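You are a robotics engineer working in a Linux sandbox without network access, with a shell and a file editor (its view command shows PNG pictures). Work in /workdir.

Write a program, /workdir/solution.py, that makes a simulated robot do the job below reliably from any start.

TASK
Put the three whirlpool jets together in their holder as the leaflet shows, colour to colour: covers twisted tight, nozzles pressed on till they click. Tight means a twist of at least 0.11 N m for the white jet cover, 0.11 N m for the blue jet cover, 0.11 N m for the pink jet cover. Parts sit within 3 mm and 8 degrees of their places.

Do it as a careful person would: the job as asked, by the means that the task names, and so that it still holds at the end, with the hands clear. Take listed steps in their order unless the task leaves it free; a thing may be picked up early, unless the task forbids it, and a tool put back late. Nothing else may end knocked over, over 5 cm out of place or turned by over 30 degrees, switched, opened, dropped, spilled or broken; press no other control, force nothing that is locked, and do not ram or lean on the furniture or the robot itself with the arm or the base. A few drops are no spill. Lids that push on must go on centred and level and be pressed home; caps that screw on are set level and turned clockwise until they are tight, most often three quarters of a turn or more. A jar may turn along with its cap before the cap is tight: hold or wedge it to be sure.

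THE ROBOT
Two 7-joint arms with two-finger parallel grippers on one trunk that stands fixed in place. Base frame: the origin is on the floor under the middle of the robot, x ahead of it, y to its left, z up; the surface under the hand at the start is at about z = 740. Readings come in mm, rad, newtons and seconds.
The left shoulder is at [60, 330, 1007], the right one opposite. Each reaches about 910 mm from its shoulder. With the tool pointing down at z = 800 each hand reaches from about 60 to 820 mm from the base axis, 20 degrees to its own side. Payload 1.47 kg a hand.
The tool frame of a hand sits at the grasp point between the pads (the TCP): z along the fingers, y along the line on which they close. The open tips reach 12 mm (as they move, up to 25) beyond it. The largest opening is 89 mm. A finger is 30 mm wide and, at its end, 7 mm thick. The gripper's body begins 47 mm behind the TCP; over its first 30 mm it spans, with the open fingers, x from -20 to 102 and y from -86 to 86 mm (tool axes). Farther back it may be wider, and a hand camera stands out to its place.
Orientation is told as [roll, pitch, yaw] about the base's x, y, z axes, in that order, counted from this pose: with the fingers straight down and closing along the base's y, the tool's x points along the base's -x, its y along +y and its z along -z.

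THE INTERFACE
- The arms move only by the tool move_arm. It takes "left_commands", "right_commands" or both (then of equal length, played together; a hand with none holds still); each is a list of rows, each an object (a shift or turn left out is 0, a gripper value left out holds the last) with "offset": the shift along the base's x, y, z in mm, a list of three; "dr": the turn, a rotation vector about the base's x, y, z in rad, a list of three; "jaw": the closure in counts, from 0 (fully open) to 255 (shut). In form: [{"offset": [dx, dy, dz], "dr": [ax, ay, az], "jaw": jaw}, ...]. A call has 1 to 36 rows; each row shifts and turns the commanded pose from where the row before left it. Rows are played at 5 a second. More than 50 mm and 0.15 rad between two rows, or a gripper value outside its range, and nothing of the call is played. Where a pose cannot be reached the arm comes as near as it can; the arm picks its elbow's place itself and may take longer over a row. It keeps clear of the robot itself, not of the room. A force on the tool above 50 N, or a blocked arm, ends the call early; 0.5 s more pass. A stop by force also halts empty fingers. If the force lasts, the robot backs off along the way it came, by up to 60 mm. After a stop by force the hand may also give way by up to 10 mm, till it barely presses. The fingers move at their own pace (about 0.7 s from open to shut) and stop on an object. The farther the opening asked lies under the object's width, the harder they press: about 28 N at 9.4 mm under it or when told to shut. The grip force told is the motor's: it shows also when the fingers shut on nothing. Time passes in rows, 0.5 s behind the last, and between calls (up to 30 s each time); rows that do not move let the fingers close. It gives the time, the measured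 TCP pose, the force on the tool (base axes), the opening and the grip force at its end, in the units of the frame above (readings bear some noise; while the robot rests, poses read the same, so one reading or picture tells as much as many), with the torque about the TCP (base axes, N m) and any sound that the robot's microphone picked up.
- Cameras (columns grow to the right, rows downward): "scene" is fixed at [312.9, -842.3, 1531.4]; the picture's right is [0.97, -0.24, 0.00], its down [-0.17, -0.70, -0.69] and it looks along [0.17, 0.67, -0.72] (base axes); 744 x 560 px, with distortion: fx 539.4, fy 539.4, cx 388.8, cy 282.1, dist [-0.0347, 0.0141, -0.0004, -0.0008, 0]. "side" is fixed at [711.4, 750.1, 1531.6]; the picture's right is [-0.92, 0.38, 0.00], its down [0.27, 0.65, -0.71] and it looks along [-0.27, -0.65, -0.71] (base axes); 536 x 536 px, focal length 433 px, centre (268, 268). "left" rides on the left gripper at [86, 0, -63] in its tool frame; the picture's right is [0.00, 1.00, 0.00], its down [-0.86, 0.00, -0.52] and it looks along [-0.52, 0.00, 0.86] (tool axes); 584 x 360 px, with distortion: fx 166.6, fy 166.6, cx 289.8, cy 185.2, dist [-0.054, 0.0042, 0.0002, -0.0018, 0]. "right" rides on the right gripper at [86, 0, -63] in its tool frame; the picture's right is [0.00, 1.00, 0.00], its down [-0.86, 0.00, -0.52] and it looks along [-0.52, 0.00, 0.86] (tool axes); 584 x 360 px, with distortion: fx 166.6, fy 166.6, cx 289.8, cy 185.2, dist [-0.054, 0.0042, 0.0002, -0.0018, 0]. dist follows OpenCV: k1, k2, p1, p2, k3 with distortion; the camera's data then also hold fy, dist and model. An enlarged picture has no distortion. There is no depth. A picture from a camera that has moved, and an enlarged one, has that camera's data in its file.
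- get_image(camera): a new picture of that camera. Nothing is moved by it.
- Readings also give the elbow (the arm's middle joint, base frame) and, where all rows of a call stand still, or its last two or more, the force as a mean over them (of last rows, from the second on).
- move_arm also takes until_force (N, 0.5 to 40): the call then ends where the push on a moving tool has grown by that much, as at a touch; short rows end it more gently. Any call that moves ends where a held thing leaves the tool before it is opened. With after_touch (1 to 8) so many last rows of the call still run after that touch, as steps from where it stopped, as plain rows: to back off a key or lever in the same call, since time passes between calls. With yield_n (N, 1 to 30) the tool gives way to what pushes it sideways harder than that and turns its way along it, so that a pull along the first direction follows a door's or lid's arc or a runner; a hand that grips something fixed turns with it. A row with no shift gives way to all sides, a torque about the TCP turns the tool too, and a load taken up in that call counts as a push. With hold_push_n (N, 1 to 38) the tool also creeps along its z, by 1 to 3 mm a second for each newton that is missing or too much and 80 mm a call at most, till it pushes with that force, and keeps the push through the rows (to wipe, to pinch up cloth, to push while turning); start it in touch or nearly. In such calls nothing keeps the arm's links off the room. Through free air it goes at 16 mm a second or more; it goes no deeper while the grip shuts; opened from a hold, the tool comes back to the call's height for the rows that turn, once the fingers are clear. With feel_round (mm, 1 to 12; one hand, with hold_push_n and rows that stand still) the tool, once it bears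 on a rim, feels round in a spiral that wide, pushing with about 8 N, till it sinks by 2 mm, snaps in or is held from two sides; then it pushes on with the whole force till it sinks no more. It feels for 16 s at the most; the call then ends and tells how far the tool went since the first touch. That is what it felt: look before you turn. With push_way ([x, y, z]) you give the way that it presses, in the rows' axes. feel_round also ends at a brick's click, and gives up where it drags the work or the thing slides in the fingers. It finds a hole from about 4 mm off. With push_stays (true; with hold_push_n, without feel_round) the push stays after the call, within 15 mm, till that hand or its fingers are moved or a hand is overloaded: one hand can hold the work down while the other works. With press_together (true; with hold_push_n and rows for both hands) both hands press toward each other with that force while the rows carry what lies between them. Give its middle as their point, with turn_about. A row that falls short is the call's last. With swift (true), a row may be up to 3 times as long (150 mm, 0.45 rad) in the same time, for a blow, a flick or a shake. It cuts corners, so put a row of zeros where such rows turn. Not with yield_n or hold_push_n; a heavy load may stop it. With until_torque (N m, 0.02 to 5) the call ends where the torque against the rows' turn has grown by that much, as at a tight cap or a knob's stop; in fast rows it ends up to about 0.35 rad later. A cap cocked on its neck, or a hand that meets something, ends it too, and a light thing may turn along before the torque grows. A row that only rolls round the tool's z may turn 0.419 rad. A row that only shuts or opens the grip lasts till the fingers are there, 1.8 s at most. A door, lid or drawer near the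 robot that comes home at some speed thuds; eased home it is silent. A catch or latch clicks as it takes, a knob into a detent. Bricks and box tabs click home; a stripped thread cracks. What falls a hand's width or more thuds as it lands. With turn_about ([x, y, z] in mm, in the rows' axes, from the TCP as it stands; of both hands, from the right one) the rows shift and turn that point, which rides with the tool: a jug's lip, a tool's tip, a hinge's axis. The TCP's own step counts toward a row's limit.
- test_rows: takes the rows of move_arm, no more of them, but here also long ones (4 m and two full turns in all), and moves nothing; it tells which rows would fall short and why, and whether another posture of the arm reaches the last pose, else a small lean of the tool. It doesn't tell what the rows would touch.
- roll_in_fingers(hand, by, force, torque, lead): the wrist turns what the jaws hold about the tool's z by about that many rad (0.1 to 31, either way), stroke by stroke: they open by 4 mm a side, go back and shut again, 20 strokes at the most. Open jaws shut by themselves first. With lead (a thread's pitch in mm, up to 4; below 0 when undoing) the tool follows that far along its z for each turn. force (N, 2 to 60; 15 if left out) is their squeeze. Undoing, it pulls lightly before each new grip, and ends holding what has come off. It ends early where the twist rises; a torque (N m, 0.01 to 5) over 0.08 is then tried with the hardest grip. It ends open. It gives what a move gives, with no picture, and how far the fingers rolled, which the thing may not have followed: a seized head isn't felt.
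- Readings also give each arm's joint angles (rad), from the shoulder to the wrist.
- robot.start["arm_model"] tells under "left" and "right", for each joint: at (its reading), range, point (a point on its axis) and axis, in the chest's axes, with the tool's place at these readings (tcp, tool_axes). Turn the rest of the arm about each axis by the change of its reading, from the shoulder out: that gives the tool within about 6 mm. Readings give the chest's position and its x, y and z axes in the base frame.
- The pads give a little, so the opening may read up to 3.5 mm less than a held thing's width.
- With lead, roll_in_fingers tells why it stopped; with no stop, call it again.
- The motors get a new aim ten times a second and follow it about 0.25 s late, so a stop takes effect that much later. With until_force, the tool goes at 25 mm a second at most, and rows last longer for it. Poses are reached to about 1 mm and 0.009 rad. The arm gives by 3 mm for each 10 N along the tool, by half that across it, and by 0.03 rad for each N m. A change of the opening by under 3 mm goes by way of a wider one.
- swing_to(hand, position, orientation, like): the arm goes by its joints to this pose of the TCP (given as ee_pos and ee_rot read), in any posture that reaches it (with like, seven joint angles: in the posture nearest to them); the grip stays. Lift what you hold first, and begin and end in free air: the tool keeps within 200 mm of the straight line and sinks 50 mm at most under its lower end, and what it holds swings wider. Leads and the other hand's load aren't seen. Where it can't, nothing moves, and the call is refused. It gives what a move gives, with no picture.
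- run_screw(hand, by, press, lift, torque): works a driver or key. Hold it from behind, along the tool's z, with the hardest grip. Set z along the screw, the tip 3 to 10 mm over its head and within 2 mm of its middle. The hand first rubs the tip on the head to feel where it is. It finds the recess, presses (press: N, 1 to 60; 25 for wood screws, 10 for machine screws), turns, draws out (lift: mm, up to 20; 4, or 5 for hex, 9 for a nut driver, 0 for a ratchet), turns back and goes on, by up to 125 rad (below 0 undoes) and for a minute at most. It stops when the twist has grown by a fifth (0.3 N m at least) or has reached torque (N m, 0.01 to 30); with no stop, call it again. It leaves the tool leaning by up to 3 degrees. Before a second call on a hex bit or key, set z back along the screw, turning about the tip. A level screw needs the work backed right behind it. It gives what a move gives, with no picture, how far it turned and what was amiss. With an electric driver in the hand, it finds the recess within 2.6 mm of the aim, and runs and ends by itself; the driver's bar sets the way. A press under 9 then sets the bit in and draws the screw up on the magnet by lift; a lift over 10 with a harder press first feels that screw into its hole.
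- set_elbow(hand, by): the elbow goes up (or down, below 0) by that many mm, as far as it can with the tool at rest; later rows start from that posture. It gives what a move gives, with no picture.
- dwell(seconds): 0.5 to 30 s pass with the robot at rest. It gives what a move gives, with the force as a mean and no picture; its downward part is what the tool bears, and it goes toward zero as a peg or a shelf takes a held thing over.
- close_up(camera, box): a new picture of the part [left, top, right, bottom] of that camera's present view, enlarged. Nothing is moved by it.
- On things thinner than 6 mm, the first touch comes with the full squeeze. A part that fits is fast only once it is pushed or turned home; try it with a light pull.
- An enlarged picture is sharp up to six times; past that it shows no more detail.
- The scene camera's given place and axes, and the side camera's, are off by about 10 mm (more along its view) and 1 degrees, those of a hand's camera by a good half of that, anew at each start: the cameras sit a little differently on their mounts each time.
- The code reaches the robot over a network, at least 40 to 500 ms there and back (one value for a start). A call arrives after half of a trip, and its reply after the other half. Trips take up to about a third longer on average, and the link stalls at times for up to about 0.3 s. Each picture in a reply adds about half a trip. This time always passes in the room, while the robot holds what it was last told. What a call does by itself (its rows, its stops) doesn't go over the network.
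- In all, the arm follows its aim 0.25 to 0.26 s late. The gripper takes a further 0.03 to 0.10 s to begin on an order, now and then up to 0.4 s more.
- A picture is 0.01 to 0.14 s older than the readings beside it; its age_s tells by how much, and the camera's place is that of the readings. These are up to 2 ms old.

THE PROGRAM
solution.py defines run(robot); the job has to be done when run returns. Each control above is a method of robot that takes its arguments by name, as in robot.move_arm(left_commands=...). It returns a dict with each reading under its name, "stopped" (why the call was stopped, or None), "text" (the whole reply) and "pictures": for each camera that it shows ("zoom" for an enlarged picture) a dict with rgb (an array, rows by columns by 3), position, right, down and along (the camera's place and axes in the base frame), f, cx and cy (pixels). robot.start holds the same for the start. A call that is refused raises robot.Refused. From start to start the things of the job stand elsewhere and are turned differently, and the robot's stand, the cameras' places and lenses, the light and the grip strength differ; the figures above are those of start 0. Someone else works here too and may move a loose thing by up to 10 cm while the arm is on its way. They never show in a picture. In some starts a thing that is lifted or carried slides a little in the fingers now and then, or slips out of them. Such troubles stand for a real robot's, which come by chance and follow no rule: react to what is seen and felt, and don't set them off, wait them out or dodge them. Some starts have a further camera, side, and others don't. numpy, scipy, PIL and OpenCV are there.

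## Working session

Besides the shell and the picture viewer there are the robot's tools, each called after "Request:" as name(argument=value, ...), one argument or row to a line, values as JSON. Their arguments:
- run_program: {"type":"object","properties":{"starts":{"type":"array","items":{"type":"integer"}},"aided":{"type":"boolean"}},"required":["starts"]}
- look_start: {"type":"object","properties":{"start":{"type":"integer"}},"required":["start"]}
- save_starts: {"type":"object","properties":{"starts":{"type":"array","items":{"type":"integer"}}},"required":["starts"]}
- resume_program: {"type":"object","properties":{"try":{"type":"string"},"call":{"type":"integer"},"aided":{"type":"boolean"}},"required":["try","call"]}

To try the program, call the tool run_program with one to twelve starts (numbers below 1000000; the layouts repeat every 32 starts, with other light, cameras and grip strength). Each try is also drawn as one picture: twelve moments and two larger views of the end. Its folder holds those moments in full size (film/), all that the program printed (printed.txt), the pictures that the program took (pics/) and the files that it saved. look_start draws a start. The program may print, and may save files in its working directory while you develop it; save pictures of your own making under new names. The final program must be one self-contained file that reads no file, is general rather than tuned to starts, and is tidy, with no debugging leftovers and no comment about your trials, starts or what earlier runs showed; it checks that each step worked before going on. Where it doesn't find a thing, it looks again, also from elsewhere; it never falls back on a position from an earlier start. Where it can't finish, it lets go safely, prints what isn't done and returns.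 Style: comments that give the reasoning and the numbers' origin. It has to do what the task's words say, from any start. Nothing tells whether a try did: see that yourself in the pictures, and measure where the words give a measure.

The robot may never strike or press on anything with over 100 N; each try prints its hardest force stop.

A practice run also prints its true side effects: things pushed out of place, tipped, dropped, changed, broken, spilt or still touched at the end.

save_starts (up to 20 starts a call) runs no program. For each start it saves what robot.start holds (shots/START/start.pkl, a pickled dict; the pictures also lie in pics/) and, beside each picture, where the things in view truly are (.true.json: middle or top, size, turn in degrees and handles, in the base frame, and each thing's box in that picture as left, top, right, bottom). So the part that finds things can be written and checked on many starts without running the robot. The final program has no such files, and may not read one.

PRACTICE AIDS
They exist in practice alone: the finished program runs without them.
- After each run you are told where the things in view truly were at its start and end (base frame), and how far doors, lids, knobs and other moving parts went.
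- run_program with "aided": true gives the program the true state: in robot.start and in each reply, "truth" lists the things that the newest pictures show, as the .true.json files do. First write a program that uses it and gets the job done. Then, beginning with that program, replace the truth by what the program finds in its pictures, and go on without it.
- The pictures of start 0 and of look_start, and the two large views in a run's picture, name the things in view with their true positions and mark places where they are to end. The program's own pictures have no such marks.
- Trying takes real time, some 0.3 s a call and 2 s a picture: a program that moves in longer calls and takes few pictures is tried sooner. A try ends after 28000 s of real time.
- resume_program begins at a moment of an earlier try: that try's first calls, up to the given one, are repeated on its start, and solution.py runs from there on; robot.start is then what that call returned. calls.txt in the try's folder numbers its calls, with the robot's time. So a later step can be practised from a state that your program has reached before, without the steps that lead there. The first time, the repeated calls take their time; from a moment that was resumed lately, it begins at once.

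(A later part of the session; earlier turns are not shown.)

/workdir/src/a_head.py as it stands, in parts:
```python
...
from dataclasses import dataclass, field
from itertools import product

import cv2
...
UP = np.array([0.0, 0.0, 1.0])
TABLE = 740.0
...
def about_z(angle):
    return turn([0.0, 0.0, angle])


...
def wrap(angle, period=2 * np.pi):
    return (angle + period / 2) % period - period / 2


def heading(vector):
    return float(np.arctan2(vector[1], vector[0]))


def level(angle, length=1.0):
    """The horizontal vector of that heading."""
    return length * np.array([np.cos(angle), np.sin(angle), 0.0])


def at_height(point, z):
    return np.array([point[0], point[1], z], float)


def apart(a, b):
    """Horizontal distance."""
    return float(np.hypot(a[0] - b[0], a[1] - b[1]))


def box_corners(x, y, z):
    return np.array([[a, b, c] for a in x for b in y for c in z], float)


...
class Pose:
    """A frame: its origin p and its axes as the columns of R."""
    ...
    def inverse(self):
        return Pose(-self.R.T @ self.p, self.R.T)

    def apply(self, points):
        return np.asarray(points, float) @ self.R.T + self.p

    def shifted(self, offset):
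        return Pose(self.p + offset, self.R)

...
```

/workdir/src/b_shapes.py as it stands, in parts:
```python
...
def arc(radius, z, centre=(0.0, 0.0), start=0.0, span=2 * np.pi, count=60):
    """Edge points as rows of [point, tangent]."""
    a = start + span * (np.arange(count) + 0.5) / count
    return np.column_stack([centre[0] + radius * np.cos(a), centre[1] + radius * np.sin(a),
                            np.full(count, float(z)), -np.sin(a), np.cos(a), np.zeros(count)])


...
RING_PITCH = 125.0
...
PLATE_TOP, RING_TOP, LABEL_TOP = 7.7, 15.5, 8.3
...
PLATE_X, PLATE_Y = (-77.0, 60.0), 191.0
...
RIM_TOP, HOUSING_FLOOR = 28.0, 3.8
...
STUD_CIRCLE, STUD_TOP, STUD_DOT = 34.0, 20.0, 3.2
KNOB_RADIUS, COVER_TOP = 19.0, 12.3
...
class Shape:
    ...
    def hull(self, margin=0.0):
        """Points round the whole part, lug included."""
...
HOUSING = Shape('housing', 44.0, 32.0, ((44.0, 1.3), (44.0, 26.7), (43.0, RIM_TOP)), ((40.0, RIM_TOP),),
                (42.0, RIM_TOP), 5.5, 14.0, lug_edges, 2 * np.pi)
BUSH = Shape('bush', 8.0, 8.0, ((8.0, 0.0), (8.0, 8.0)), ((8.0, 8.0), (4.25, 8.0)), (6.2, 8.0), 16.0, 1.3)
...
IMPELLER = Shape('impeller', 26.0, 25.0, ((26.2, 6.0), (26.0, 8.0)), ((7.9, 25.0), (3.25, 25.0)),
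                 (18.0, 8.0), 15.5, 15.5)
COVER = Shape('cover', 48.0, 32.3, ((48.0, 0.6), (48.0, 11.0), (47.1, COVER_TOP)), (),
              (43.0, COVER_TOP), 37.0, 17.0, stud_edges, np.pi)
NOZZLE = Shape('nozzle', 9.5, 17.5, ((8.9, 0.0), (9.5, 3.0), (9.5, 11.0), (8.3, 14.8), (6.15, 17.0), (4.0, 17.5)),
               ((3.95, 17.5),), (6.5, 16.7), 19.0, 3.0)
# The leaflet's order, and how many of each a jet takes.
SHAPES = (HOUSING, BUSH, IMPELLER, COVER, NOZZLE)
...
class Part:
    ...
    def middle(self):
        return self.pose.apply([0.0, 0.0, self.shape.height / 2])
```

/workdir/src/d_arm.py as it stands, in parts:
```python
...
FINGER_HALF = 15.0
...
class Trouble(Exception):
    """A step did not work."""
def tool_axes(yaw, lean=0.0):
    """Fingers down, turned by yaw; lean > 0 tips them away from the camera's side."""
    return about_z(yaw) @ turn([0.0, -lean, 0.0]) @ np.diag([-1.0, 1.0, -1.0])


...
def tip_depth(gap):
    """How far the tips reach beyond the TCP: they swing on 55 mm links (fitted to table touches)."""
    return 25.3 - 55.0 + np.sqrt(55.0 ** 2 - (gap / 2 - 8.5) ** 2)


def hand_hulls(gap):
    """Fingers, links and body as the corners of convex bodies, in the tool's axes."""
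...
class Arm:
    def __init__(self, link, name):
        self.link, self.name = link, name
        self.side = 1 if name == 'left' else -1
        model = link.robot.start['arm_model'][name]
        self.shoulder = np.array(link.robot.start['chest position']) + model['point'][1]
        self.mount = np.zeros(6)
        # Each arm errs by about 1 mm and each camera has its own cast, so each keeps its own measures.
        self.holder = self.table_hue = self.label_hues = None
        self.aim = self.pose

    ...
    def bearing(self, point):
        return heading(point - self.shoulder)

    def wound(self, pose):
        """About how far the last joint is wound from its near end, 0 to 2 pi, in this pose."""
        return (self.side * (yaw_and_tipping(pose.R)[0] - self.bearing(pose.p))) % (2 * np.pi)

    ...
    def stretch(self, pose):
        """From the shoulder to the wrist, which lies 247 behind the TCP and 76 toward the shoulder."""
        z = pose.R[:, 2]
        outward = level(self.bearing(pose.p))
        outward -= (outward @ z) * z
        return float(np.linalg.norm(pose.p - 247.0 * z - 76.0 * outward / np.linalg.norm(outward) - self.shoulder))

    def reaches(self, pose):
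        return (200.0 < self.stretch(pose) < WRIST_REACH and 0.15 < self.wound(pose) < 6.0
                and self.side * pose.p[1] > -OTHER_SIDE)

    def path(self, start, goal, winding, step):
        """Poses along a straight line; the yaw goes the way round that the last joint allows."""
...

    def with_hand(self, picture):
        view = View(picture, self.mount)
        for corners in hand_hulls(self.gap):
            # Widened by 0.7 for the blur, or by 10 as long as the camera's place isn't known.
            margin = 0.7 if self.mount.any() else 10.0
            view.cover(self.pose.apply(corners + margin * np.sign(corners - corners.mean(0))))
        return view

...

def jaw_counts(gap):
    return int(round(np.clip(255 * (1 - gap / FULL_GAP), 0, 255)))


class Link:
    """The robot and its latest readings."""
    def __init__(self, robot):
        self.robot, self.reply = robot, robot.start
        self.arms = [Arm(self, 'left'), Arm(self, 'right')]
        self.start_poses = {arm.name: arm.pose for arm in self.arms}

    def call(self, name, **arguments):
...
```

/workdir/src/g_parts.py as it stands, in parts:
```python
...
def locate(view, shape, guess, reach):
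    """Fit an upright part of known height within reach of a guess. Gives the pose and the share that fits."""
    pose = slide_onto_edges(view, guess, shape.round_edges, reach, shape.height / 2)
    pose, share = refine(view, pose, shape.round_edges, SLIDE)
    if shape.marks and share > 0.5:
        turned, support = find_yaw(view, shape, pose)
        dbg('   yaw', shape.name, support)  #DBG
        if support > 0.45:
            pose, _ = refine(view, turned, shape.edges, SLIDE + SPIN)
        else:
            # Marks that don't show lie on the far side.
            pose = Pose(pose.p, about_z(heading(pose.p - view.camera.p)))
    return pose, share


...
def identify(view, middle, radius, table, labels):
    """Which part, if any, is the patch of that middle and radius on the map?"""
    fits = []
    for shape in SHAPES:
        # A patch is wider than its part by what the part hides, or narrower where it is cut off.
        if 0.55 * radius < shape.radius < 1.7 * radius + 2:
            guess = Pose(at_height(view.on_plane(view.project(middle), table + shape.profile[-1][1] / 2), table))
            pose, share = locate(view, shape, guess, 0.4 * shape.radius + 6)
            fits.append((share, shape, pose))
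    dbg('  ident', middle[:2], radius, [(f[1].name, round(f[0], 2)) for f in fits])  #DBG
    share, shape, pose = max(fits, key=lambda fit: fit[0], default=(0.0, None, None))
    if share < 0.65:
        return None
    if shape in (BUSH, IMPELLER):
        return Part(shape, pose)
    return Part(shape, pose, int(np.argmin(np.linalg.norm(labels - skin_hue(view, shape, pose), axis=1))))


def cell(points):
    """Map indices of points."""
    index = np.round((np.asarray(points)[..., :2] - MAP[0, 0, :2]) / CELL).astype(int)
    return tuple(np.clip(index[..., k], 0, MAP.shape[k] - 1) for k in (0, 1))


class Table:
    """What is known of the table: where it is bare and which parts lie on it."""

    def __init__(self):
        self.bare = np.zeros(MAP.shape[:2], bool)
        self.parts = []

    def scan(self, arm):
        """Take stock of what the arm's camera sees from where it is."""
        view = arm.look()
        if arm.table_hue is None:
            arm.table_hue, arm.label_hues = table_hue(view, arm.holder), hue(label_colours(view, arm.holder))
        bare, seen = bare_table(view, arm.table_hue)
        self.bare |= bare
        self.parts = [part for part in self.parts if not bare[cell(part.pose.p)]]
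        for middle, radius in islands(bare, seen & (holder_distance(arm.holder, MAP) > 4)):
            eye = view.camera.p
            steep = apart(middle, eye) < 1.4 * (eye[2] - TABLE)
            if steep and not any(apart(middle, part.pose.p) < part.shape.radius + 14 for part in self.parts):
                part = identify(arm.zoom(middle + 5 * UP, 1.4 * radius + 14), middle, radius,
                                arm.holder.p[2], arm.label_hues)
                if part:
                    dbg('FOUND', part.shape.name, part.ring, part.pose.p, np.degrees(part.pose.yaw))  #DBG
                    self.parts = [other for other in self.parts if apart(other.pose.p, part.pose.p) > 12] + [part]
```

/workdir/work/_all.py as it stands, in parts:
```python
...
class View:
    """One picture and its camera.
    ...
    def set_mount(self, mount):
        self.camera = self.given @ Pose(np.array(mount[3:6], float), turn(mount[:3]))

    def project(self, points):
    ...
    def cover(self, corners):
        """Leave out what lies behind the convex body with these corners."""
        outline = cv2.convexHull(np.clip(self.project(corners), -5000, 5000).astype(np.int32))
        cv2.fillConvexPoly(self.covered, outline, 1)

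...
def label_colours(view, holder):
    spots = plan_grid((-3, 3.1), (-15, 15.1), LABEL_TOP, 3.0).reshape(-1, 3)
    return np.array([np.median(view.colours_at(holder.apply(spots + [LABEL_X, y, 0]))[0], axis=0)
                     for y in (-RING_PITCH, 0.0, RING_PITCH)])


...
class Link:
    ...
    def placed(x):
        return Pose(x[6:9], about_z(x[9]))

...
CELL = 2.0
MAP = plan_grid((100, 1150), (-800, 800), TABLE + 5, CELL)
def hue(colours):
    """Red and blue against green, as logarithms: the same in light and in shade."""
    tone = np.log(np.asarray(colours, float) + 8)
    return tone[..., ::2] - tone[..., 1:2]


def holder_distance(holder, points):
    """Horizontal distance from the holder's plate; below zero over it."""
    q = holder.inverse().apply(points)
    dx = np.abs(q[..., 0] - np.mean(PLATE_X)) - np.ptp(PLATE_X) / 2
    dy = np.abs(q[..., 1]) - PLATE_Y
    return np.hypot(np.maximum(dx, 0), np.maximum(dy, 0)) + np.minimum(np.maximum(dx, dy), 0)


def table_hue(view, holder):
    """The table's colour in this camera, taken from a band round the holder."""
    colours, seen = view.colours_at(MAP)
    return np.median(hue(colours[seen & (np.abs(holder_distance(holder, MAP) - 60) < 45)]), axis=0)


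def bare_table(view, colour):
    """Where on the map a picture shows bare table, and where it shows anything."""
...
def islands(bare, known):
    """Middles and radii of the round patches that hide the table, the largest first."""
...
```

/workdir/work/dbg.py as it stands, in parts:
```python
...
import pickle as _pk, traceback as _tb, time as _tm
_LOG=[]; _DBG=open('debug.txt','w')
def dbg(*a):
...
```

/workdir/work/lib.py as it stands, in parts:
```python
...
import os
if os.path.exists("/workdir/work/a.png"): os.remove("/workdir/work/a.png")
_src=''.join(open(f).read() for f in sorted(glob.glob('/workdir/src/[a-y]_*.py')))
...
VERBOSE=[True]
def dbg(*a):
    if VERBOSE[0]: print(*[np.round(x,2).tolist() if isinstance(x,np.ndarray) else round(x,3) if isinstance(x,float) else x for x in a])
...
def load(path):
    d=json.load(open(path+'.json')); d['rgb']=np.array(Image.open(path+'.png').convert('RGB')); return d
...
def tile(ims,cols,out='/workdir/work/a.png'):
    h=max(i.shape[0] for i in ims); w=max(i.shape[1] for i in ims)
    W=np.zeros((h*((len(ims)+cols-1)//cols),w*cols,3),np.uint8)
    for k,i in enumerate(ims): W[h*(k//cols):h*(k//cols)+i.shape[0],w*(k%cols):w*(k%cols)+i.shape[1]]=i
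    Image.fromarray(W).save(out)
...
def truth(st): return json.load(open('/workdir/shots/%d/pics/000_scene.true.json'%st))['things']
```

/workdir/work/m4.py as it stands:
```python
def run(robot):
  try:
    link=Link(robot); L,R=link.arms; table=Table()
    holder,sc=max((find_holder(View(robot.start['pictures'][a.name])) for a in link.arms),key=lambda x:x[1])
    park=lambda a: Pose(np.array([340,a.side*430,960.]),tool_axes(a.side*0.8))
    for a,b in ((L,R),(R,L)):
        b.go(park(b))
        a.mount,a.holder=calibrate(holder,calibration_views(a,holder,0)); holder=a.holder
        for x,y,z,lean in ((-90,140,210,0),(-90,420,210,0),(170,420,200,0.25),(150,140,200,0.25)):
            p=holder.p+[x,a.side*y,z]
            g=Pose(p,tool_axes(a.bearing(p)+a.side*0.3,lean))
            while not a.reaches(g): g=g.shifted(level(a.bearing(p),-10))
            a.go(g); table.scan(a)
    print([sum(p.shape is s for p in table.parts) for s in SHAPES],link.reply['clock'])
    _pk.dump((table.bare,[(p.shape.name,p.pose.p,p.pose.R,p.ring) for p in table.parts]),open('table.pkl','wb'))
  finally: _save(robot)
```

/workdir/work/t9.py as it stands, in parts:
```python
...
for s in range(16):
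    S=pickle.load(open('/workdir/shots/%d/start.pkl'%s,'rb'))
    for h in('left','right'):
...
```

```bash
cd /workdir && cat > work/t12.py <<'E'
import sys; sys.path.insert(0,'/workdir/work')
from lib import *
import re
good={};bad=[];second={}
for st in (1,2,5,9,12):
    d='/workdir/runs/011_start%d/'%st; bare,parts=pickle.load(open(d+'table.pkl','rb')); T=truth(st); out=[]
    for t in T:
        c=np.array(t['centre']); y=np.radians(t['yaw'])
        if 'housing' in t['name']: y-=np.pi/2; c=c-level(y,4.5)
        n,p,R,ring=min(parts,key=lambda q:apart(q[1],c))
        want={'white':2,'blue':1,'pink':0}.get(t['name'].split()[0])
        e=np.degrees(wrap(heading(R[:,0])-y,2*np.pi if n=='housing' else np.pi)) if n in('housing','cover') else 0
        if n not in t['name'] or ring!=want or apart(p,c)>2.5 or abs(e)>3: out.append((t['name'],n,ring,round(apart(p,c),1),round(e)))
    print(st,out)
    for l in open(d+'debug.txt'):
        if 'ident' in l:
            f=sorted(eval(l[l.index('[(') if '[(' in l else l.rindex('['):]),key=lambda x:-x[1])
            if f and f[0][1]>=.65: good.setdefault(f[0][0],[]).append((f[0][1],f[1][1] if len(f)>1 else 0))
            elif f: bad.append(f[0][1])
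for k,v in good.items(): print(k,np.round(np.sort([x[0] for x in v]),2)[:6],'second',max(x[1] for x in v))
print(len(bad),sorted(bad)[-10:])
E
python3 work/t12.py; grep -h yaw runs/011_*/debug.txt | awk '{printf "%s:%s ",substr($2,1,1),$3}'; sed -n 1,45p runs/011_start9/debug.txt | cut -c1-170
```

```text
1 [('white jet housing', 'housing', 2, 0.4, 164)]
2 [('white jet housing', 'housing', 2, 1.2, -155)]
5 []
9 [('blue jet housing', 'housing', 1, 0.9, 150), ('white jet cover', 'cover', 2, 3.2, 0)]
12 [('blue jet housing', 'housing', 1, 0.5, -7), ('pink jet housing', 'housing', 0, 0.6, 147)]
housing [0.94 0.95 0.95 0.96 0.97 0.97] second 0.54
impeller [0.77 0.81 0.83 0.84 0.84 0.84] second 0.21
nozzle [0.69 0.74 0.77 0.79 0.79 0.79] second 0.54
bush [0.83 0.85 0.85 0.85 0.86 0.87] second 0.51
cover [0.91 0.93 0.93 0.93 0.96 0.97] second 0.44
23 [0.37, 0.38, 0.39, 0.39, 0.4, 0.41, 0.42, 0.42, 0.43, 0.43]
h:0.826 h:0.808 h:0.529 c:0.944 c:0.906 c:0.957 h:0.671 h:0.898 c:0.64 h:0.511 c:0.955 c:0.93 c:0.967 c:0.952 h:0.834 c:0.633 h:0.835 h:0.524 c:0.92 c:0.964 c:0.962 h:0.828 c:0.565 h:0.631 c:0.952 h:0.796 c:0.549 h:0.875 h:0.825 c:0.924 c:0.967 h:0.464 h:0.883 c:0.519 h:0.844 c:0.956 c:0.929 c:0.968   #1 t3 r n8  p[340.6, -429.7, 958.8] r[0.002, 0.001, -0.797] F[-0.6, -0.4, -0.6] M0.01 gap 88.6/0 j7 -1.93 
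  #2 t5 l n6  p[527.1, 62.7, 959.8] r[-0.004, -0.002, -0.068] F[-0.4, 0.4, 0.1] M-0.01 gap 88.9/0 j7 -2.73 
  #3 pic close_up
  #4 t7 l n4  p[518.5, 68.8, 849.4] r[0.002, 0.002, -0.068] F[-0.6, -0.3, -0.1] M-0.01 gap 88.9/0 j7 -2.75 
  #5 pic close_up
  #6 t10 l n10  p[518.8, 67.8, 850.1] r[0.0, 0.004, 1.183] F[0.0, 0.4, -0.8] M0.02 gap 88.9/0 j7 -1.56 
  #7 pic close_up
  #8 t14 l n12  p[518.7, 68.1, 849.7] r[0.003, 0.002, 2.583] F[-0.2, -0.4, 0.1] M0.01 gap 88.9/0 j7 -0.25 
  #9 pic close_up
  #10 t16 l n5  p[492.1, 82.4, 860.0] r[-0.002, 0.503, 2.574] F[-0.7, -0.2, -1.0] M-0.02 gap 88.9/0 j7 -0.43 
  #11 pic close_up
CAL [0.98, 1.0, 0.97, 0.98, 0.96] [-9.88, -0.36, 1.51] [-7.31, 3.11, 6.76] [550.66, 0.27, 739.95] 0.001
  #12 t22 l n25  p[461.5, 139.3, 948.6] r[0.0, -0.003, -0.141] F[0.4, 0.6, -0.4] M0.01 gap 88.9/0 j7 -2.78 
  #13 pic get_image
  #14 pic close_up
   yaw housing 0.464
  ident [562.0, 310.0] 50.332 [('housing', 0.99), ('cover', 0.42)]
FOUND housing 1 [549.72, 298.44, 739.95] -127.241
  #15 pic close_up
  ident [374.0, -18.0] 25.2 [('housing', 0.14), ('impeller', 0.84)]
FOUND impeller None [375.07, -17.83, 739.95] 0.0
  #16 pic close_up
  ident [672.0, 270.0] 19.181 [('impeller', 0.91)]
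FOUND impeller None [674.19, 275.3, 739.95] 0.0
  #17 pic close_up
  ident [694.0, -8.0] 13.181 [('bush', 0.43), ('nozzle', 0.91)]
FOUND nozzle 0 [690.78, -6.16, 739.95] 0.0
  #18 pic close_up
  ident [720.0, 78.0] 13.181 [('bush', 0.43), ('nozzle', 0.89)]
FOUND nozzle 1 [717.22, 78.17, 739.95] 0.0
  #19 pic close_up
  ident [644.0, 18.0] 12.788 [('bush', 0.42), ('nozzle', 0.87)]
FOUND nozzle 1 [645.24, 17.9, 739.95] 0.0
  #20 t28 l n8  p[461.1, 420.0, 949.6] r[-0.003, -0.003, 0.522] F[0.2, -0.6, 1.0] M-0.01 gap 88.9/0 j7 -2.57 
  #21 pic get_image
  #22 pic close_up
   yaw housing 0.883
   yaw cover 0.519
  ident [556.0, 510.0] 48.332 [('housing', 0.98), ('cover', 0.54)]
FOUND housing 2 [543.93, 501.31, 739.95] -46.025
  #23 pic close_up
   yaw housing 0.844
  ident [692.0, 430.0] 34.363 [('housing', 1.0), ('impeller', 0.43), ('cover', 0.48)]
FOUND housing 0 [682.47, 407.14, 739.95] 91.33
  #24 t32 l n8  p[721.0, 419.2, 938.3] r[0.0, -0.25, 0.435] F[-0.6, 0.6, -0.9] M0.02 gap 88.9/0 j7 -3.06 
```

```bash
cd /workdir && python3 - <<'E'
s=open('src/d_arm.py').read()
a=s.index('    def with_hand'); b=s.index('def jaw_counts')
s=s[:a]+'''    def with_hand(self, picture, with_load):
        view = View(picture, self.mount)
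        for corners in hand_hulls(self.gap):
            # Widened by 0.7 for the blur, or by 10 as long as the camera's place isn't known.
            margin = 0.7 if self.mount.any() else 10.0
            view.cover(self.pose.apply(corners + margin * np.sign(corners - corners.mean(0))))
        if self.load and not with_load:
            view.cover((self.pose @ self.load.pose).apply(self.load.shape.hull(3.0)))
        return view

    def look(self):
        """The hand camera's whole picture."""
        return self.with_hand(self.link.call('get_image', camera=self.name)['pictures'][self.name], False)

    def zoom(self, centre, radius, with_load=False):
        """An enlarged picture that holds the ball of that radius round the centre, as far as it is in view."""
        whole = self.lens
        whole.given = self.pose @ self.camera_in_tool
        whole.set_mount(self.mount)
        sight = (centre - whole.camera.p) / np.linalg.norm(centre - whole.camera.p)
        across = np.linalg.svd(sight[None])[2][1:]
        size = np.array(whole.rgb.shape[1::-1], float)
        pixels = np.clip(whole.project(centre + arc(radius, 0, count=12)[:, :2] @ across), 0, size)
        # Past six times, an enlarged picture shows no more detail.
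        half = size / 2 * np.clip(np.max(np.ptp(pixels, axis=0) / size), 1 / 6, 1)
        middle = np.clip((pixels.min(0) + pixels.max(0)) / 2, half, size - half)
        box = [int(round(v)) for v in np.append(middle - half, middle + half)]
        return self.with_hand(self.link.call('close_up', camera=self.name, box=box)['pictures']['zoom'], with_load)


'''+s[b:]
s=s.replace("        self.mount = np.zeros(6)\n","""        self.lens = View(link.robot.start['pictures'][name])
        self.camera_in_tool = self.pose.inverse() @ self.lens.given
        self.mount = np.zeros(6)
        # The part in the fingers, with its pose in the tool's frame.
        self.load = None
""")
s=s.replace("        self.start_poses = {arm.name: arm.pose for arm in self.arms}\n","")
open('src/d_arm.py','w').write(s)

s=open('src/g_parts.py').read()
s=s.replace("if support > 0.45:","if support > MARKS_SHOW:").replace("if share < 0.65:","if share < FITS:")
s='''# Shares of an outline that lie on edges: a part's own model gives 0.7 or more, any other under 0.55.
FITS = 0.58
# A lug or stud in view has a support of 0.8 or more; other edges in its place give under 0.7.
MARKS_SHOW = 0.73


'''+s
a=s.index('class Table')
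s=s[:a]+'''def paint(grid, points, value):
    """Raise the cells within the convex outline of these points to a value."""
    inside = np.zeros(grid.shape, np.uint8)
    cv2.fillConvexPoly(inside, cv2.convexHull(np.column_stack(cell(points)[::-1]).astype(np.int32)), 1)
    inside = inside.view(bool)
    grid[inside] = np.maximum(grid[inside], value)


class Table:
    """What is known of the table: where it is bare, what stands on it and which parts lie on it."""

    def __init__(self):
        self.bare = np.zeros(MAP.shape[:2], bool)
        self.ground = np.full(MAP.shape[:2], TABLE - 2, np.float32)
        self.loose, self.placed = [], []

    def scan(self, arm):
        """Take stock of what the arm's camera sees from where it is."""
        view = arm.look()
        if arm.table_hue is None:
            arm.table_hue, arm.label_hues = table_hue(view, arm.holder), hue(label_colours(view, arm.holder))
        bare, seen = bare_table(view, arm.table_hue)
        self.bare |= bare
        self.loose = [part for part in self.loose if not bare[cell(part.middle)]]
        for middle, radius in islands(bare, seen & (holder_distance(arm.holder, MAP) > 4)):
            steep = apart(middle, view.camera.p) < 1.4 * (view.camera.p[2] - TABLE)
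            if steep and not any(apart(middle, part.middle) < part.shape.radius + 14 for part in self.loose):
                part = identify(arm.zoom(middle + 5 * UP, 1.4 * radius + 14), middle, radius,
                                arm.holder.p[2], arm.label_hues)
                if part:
                    self.add(part)

    def add(self, part):
        dbg('FOUND', part.shape.name, part.ring, part.pose.p, np.degrees(part.pose.yaw), part.pose.tilt)  #DBG
        self.loose = [other for other in self.loose if apart(other.middle, part.middle) > 12] + [part]
        paint(self.bare, part.pose.apply(part.shape.hull(12.0)), True)

    def map_ground(self, holder):
        """Heights of the holder and of the big things that hide the table behind it.

        Single pictures don't tell their height. The box is 90 high; the leaflet leans back by 35
        degrees, so it rises by 1.43 for each mm behind its foot. Each thing is taken as high as both.
        """
        things = ndimage.binary_opening(~self.bare & (holder_distance(holder, MAP) > 20), np.ones((11, 11)))
        numbers, _ = ndimage.label(things)
        things &= np.bincount(numbers.ravel())[numbers] * CELL ** 2 > 3500
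        rows = np.arange(len(things))[:, None]
        behind = CELL * (rows - np.maximum.accumulate(np.where(things, 0, rows), axis=0))
        # What has no table in front of it is the floor beside the table.
        things &= np.maximum.accumulate(self.bare, axis=0)
        self.ground = np.where(things, TABLE + np.clip(1.43 * behind, 90, 300), TABLE - 2).astype(np.float32)
        paint(self.ground, holder.apply(box_corners(PLATE_X, (-PLATE_Y, PLATE_Y), (0,))), TABLE + RING_TOP)

    def heights(self, margin, without=None):
        """The top of whatever stands within margin of each cell."""
        size = 2 * int(round(margin / CELL)) + 1
        heights = cv2.dilate(self.ground, cv2.getStructuringElement(cv2.MORPH_ELLIPSE, (size, size)))
        for part in self.loose + self.placed:
            if part is not without:
                paint(heights, part.pose.apply(part.shape.hull(margin)), part.top + 2.0)
        return heights


'''
open('src/g_parts.py','w').write(s)
s=open('src/b_shapes.py').read()
s=s.replace('''self.shape.height / 2])

''','''self.shape.height / 2])

    @property
    def top(self):
        return max(self.pose.apply([0.0, 0.0, self.shape.height])[2], self.pose.apply(self.shape.hull())[:, 2].max())

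''')
s=s.replace("# The leaflet's order, and how many of each a jet takes.","# In the leaflet's order.")
open('src/b_shapes.py','w').write(s)
s=open('src/a_head.py').read()
s=s.replace("from itertools import product\n","from functools import lru_cache\nfrom itertools import product\n")
open('src/a_head.py','w').write(s)
E
cat > src/h_plan.py <<'E'
# ----------------------------------------------------------------------------------------------
# Planning: which hand takes a part, how, and where it goes
# ----------------------------------------------------------------------------------------------

# The fingers come down this much wider than the part.
PLAY = 14.0
# A cover comes tight half a turn after it is set on, and the thread draws it down by 2.2 meanwhile.
COVER_TURN, COVER_SEAT, COVER_DRAW = np.pi, 19.5, 2.2


@dataclass(frozen=True)
class Seat:
    """A part's place in the finished jet."""
    shape: Shape
    ring: int
    stud: int = 0

    def on_base(self):
        """Its pose in the frame of what carries it: a nozzle on the cover, the others on the housing."""
        if self.shape is NOZZLE:
            return Pose(np.array([self.stud * STUD_CIRCLE, 0.0, COVER_TOP]))
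        z = {HOUSING: 0.0, BUSH: HOUSING_FLOOR, IMPELLER: HOUSING_FLOOR + BUSH.height, COVER: COVER_SEAT}[self.shape]
        # The leaflet's view from above has the lugs toward the labels and the studs along the row.
        return Pose(z * UP, about_z(-np.pi / 2 if self.shape is COVER else 0.0))

    @property
    def base(self):
        return Seat(COVER if self.shape is NOZZLE else HOUSING, self.ring)

    def pose(self, holder):
        if self.shape is HOUSING:
            return holder @ Pose(np.array([0.0, (self.ring - 1) * RING_PITCH, PLATE_TOP]), about_z(np.pi))
        return self.base.pose(holder) @ self.on_base()

    @property
    def entry(self):
        """How far above its seat the part first meets the ring, pin, rim or stud."""
        if self.shape in (BUSH, IMPELLER):
            return HOUSING.height - self.on_base().p[2]
        return {HOUSING: RING_TOP - PLATE_TOP, COVER: RIM_TOP - COVER_SEAT, NOZZLE: STUD_TOP - COVER_TOP}[self.shape]

    def takes(self, part):
        return part.shape is self.shape and part.ring in (None, self.ring)


@dataclass
class Grasp:
    arm: Arm
    part: Part
    pose: Pose
    cost: float


@lru_cache(maxsize=None)
def hand_points(gap):
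    """Points all through the hand; the body, the camera and the wrist with 6 mm to spare."""
    blocks = [(corners, 7.0) for corners in hand_hulls(gap)[1:]]
    blocks += [(box_corners((-44, 36), (-62, 62), (-75, -41)), 14.0),
               (box_corners((36, 110), (-54, 54), (-95, -41)), 14.0),
               (box_corners((-52, 52), (-52, 52), (-250, -75)), 25.0)]
    points = []
    for corners, spacing in blocks:
        block = corners.reshape(2, 2, 2, 3)
        for axis in range(3):
            ends = np.take(block, 0, axis), np.take(block, 1, axis)
            count = int(np.linalg.norm(ends[1] - ends[0], axis=-1).max() / spacing) + 2
            block = np.linspace(*ends, count, axis=axis)
        points.append(block.reshape(-1, 3))
    return np.vstack(points)


def clearance(heights, pose, points):
    points = pose.apply(points)
    return float(np.min(points[:, 2] - heights[cell(points)]))


def strain(arm, pose):
    """A cost for poses near full stretch, where the arm is least sure."""
    return max(0.0, arm.stretch(pose) - 570.0) / 40.0


def grip_pose(part, yaw, lean):
    """The tool's pose that holds an upright part with the fingers' lowest corner at the height of its tips."""
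    axes = tool_axes(yaw, lean)
    if lean:
        # The part is held near that corner, which leaves it the most of the pads.
        inset = -9.0 * np.sign(axes[2, 0])
    else:
        # A nozzle is held off the middle, so that the fingers pass the cover's knob 4 mm farther out.
        inset = -4.0 if part.shape is NOZZLE else 0.0
    height = part.shape.tips + (FINGER_HALF - abs(inset)) * abs(np.sin(lean))
    return Pose(part.pose.p + height * UP - axes @ [inset, 0.0, tip_depth(part.shape.grip)], axes)


def grip_yaws(part):
    if part.shape is COVER:
        # On the flats between the knob's twelve lobes, with the studs beside the fingers, one in view.
        return part.pose.yaw + np.radians([15, 45, 135, 165, 195, 225, 315, 345])
    return part.pose.yaw + np.radians(np.arange(0, 360, 15))


def look_pose(tool, shape):
    """Set back from a seat, so that the camera sees it past the fingers and their load."""
    return tool.shifted(level(heading(tool.R[:, 0]), -max(45.0, shape.radius + 28.0)) + 40.0 * UP)


def seating(arm, held, seat, winding):
    """The best pose of the tool for setting a held part on its seat, as (cost, pose), or None."""
    target = seat.pose(arm.holder)
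    tool = target @ held.inverse()
    # The fingers have to stand upright to fit into the housing and past the knob.
    if tool.R[2, 2] > -np.cos(0.15):
        return None
    if seat.shape is HOUSING:
        # The camera has to see the lug.
        spins = [0.0] if abs(held.R[1, 0]) < 0.75 and held.R[0, 0] > 0 else []
    elif seat.shape is COVER:
        spins = [0.0, np.pi]
    elif seat.shape is NOZZLE:
        # The camera on the outer side, where the knob hides nothing.
        spins = [heading(seat.stud * target.R[:, 0]) - heading(tool.R[:, 0])]
    else:
        spins = np.radians(np.arange(0, 360, 20))
    options = []
    for spin in spins:
        tool = target @ Pose(np.zeros(3), about_z(spin)) @ held.inverse()
        # Clockwise unwinds the left wrist and winds the right one.
        after = arm.wound(tool) - arm.side * (COVER_TURN + 0.45) * (seat.shape is COVER)
        look = look_pose(tool, seat.shape)
        if arm.reaches(tool) and arm.reaches(look) and 0.15 < after < 6.0 and abs(arm.wound(look) - arm.wound(tool)) < 1:
            options.append((0.3 * abs(arm.wound(tool) - winding) + strain(arm, tool) + 0.5 * strain(arm, look), tool))
    return min(options, key=lambda option: option[0], default=None)


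def best_grasp(table, arms, active, parts, seat):
    """The cheapest grasp of one of the parts. One that can't go straight to the seat costs a set-down on the way."""
    best = None
    for part in parts:
        points = hand_points(part.shape.grip + PLAY)
        tight, roomy = (table.heights(margin, without=part) for margin in (3.0, 9.0))
        for arm, lean, yaw in product(arms, (0.0, -0.2, 0.2, -0.35, 0.35, -0.5, -0.65, -0.8), grip_yaws(part)):
            pose = grip_pose(part, yaw, lean)
            cost = (strain(arm, pose) + 3.0 * abs(lean) + 0.3 * abs(arm.wound(pose) - arm.winding)
                    + 0.5 * (arm is not active) + apart(part.middle, seat.pose(arm.holder).p) / 400.0)
            if (best and cost + 10.0 * bool(lean) > best.cost) or not arm.reaches(pose) \
                    or not arm.reaches(pose.shifted(50.0 * UP)) or clearance(tight, pose, points) < 0:
                continue
            seated = seating(arm, pose.inverse() @ part.pose, seat, arm.wound(pose))
            cost += (seated[0] if seated else 10.0) + 2.0 * (clearance(roomy, pose, points) < 0)
            if best is None or cost < best.cost:
                best = Grasp(arm, part, pose, cost)
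    return best


def resting_place(table, arms, arm, seat):
    """A pose of the tool that sets its load on free table, where a hand can take it straight to the seat."""
    load, shape = arm.load, arm.load.shape
    takers = [other for other in arms if any(
        seating(other, grip_pose(Part(shape, Pose(np.zeros(3))), yaw, 0.0).inverse(), seat, 0.0)
        for yaw in grip_yaws(Part(shape, Pose(np.zeros(3)))))]
    heights = table.heights(4.0)
    room = CELL * cv2.distanceTransform((table.bare & (heights < TABLE)).astype(np.uint8), cv2.DIST_L2, 5)
    spots, room = MAP[::8, ::8].reshape(-1, 3), room[::8, ::8].ravel() - shape.radius
    here, goal = arm.pose @ load.pose, seat.pose(arm.holder).p
    costs = (np.linalg.norm((spots - here.p)[:, :2], axis=1) + np.linalg.norm((spots - goal)[:, :2], axis=1)
             + 8.0 * np.maximum(0, 45.0 - room))
    points = hand_points(shape.grip + PLAY)
    for k in sorted(np.flatnonzero(room > 14.0), key=costs.__getitem__):
        spot = at_height(spots[k], arm.holder.p[2])
        above = [(other, Pose(spot + 30.0 * UP, tool_axes(other.bearing(spot) + np.pi))) for other in takers]
        if not any(other.reaches(pose) and 260 < other.stretch(pose) < 590 for other, pose in above):
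            continue
        for spin in (0.0, 0.5, -0.5, 1.0, -1.0, 1.6, -1.6):
            yaw = here.yaw + arm.bearing(spot) - arm.bearing(here.p) + spin
            tool = Pose(spot, about_z(yaw)) @ load.pose.inverse()
            if arm.reaches(tool) and arm.reaches(tool.shifted(50.0 * UP)) and clearance(heights, tool, points) > 0:
                return tool
    raise Trouble('there is no free place to set the part down')


E
cat > work/t13.py <<'E'
import sys; sys.path.insert(0,'/workdir/work')
from lib import *
import _all; _all.VERBOSE[0]=False
ims=[]
for st in (1,2,5,9,12):
    d='/workdir/runs/011_start%d/'%st; bare,parts=pickle.load(open(d+'table.pkl','rb'))
    class Rb: start=pickle.load(open('/workdir/shots/%d/start.pkl'%st,'rb'))
    link=Link(Rb); cal=[l for l in open(d+'debug.txt') if l.startswith('CAL')]
    for a,l in zip(link.arms,cal): a.holder=Pose(np.array(eval(l[l.rindex('['):l.rindex(']')+1])))
    T=Table(); T.bare=bare
    for n,p,R,ring in parts: T.add(Part([s for s in SHAPES if s.name==n][0],Pose(p,R),ring))
    T.map_ground(link.arms[0].holder)
    im=cv2.applyColorMap(np.clip((T.heights(3)-738)*1.5,0,255).astype(np.uint8),cv2.COLORMAP_JET)[...,::-1].copy(); im[~T.bare&(T.ground<740)]=60
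    out=[]; t0=time.time(); active=link.arms[1]
    for shape in SHAPES:
        for ring in (2,0,1):
            for stud in ((1,-1) if shape is NOZZLE else (0,)):
                seat=Seat(shape,ring,stud); s=''
                for k in range(4):
                    g=best_grasp(T,link.arms,active,[p for p in T.loose if seat.takes(p)],seat)
                    if not g: s+='NONE'; break
                    active=g.arm; held=g.pose.inverse()@g.part.pose; T.loose.remove(g.part)
                    lean=np.arccos(-g.pose.R[2,2]); s+=g.arm.name[0].upper()+('%.2f'%(-lean*np.sign(g.pose.R[2,0])) if lean>.01 else '')
                    if seating(g.arm,held,seat,0): T.placed.append(Part(shape,seat.pose(g.arm.holder),ring)); break
                    g.arm.load=Part(shape,held,g.part.ring)
                    link.reply=dict(link.reply); link.reply[g.arm.name+'_ee_pos']=g.pose.p; link.reply[g.arm.name+'_ee_rot']=Rotation.from_matrix(g.pose.R@tool_axes(0).T).as_euler('xyz')
                    try: tool=resting_place(T,link.arms,g.arm,seat)
                    except Trouble as e: s+='NOSPOT'; break
                    q=tool@held; T.add(Part(shape,q,g.part.ring)); s+='>'
                    cv2.arrowedLine(im,tuple(map(int,cell(g.part.pose.p)[::-1])),tuple(map(int,cell(q.p)[::-1])),(255,255,255),2,tipLength=.08)
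                out.append(shape.name[0]+str(ring)+':'+s)
    print(st,round(time.time()-t0),' '.join(out)); ims.append(cv2.resize(im[::-1,::-1].copy(),None,fx=.6,fy=.6,interpolation=cv2.INTER_AREA))
tile(ims,3)
E
python3 work/t13.py
```

```text
1 5 h2:L h0:L>R h1:L0.35>L b2:L b0:R0.20>R b1:L-0.65>L i2:L i0:R i1:L0.35>L c2:R0.35>R c0:R c1:R n2:R>L n2:R n0:R n0:R-0.65>R n1:R n1:R-0.35>R
2 5 h2:L h0:L>R h1:L b2:L b0:R b1:R0.20>R i2:R0.35>L i0:R0.35>R i1:L-0.80>L c2:R0.35>R c0:R c1:R n2:R>L n2:R-0.50>L n0:R n0:R n1:R n1:R0.35>R
5 5 h2:L h0:L0.35>L h1:L b2:L b0:R b1:L-0.50>L i2:L i0:L0.20>L i1:L-0.65>L c2:R0.35>L c0:R c1:R n2:R>L n2:R-0.50>L n0:L-0.20>R n0:L-0.50>R n1:R n1:R-0.35>R
9 4 h2:L h0:L h1:L b2:R b0:R b1:L0.35>L i2:L i0:R i1:L-0.65>L c2:R c0:R c1:R n2:R0.35>L n2:R-0.65>R n0:R n0:R-0.35>R n1:R n1:L-0.35>L
12 6 h2:L h0:L h1:L b2:L b0:R b1:R i2:L i0:L0.20>L i1:R0.35>R c2:R c0:R c1:R n2:R-0.35>L n2:L-0.50>L n0:R n0:R n1:R n1:R-0.65>R/workdir/work/t13.py:23: RuntimeWarning: invalid value encountered in arccos
  lean=np.arccos(-g.pose.R[2,2]); s+=g.arm.name[0].upper()+('%.2f'%(-lean*np.sign(g.pose.R[2,0])) if lean>.01 else '')
```

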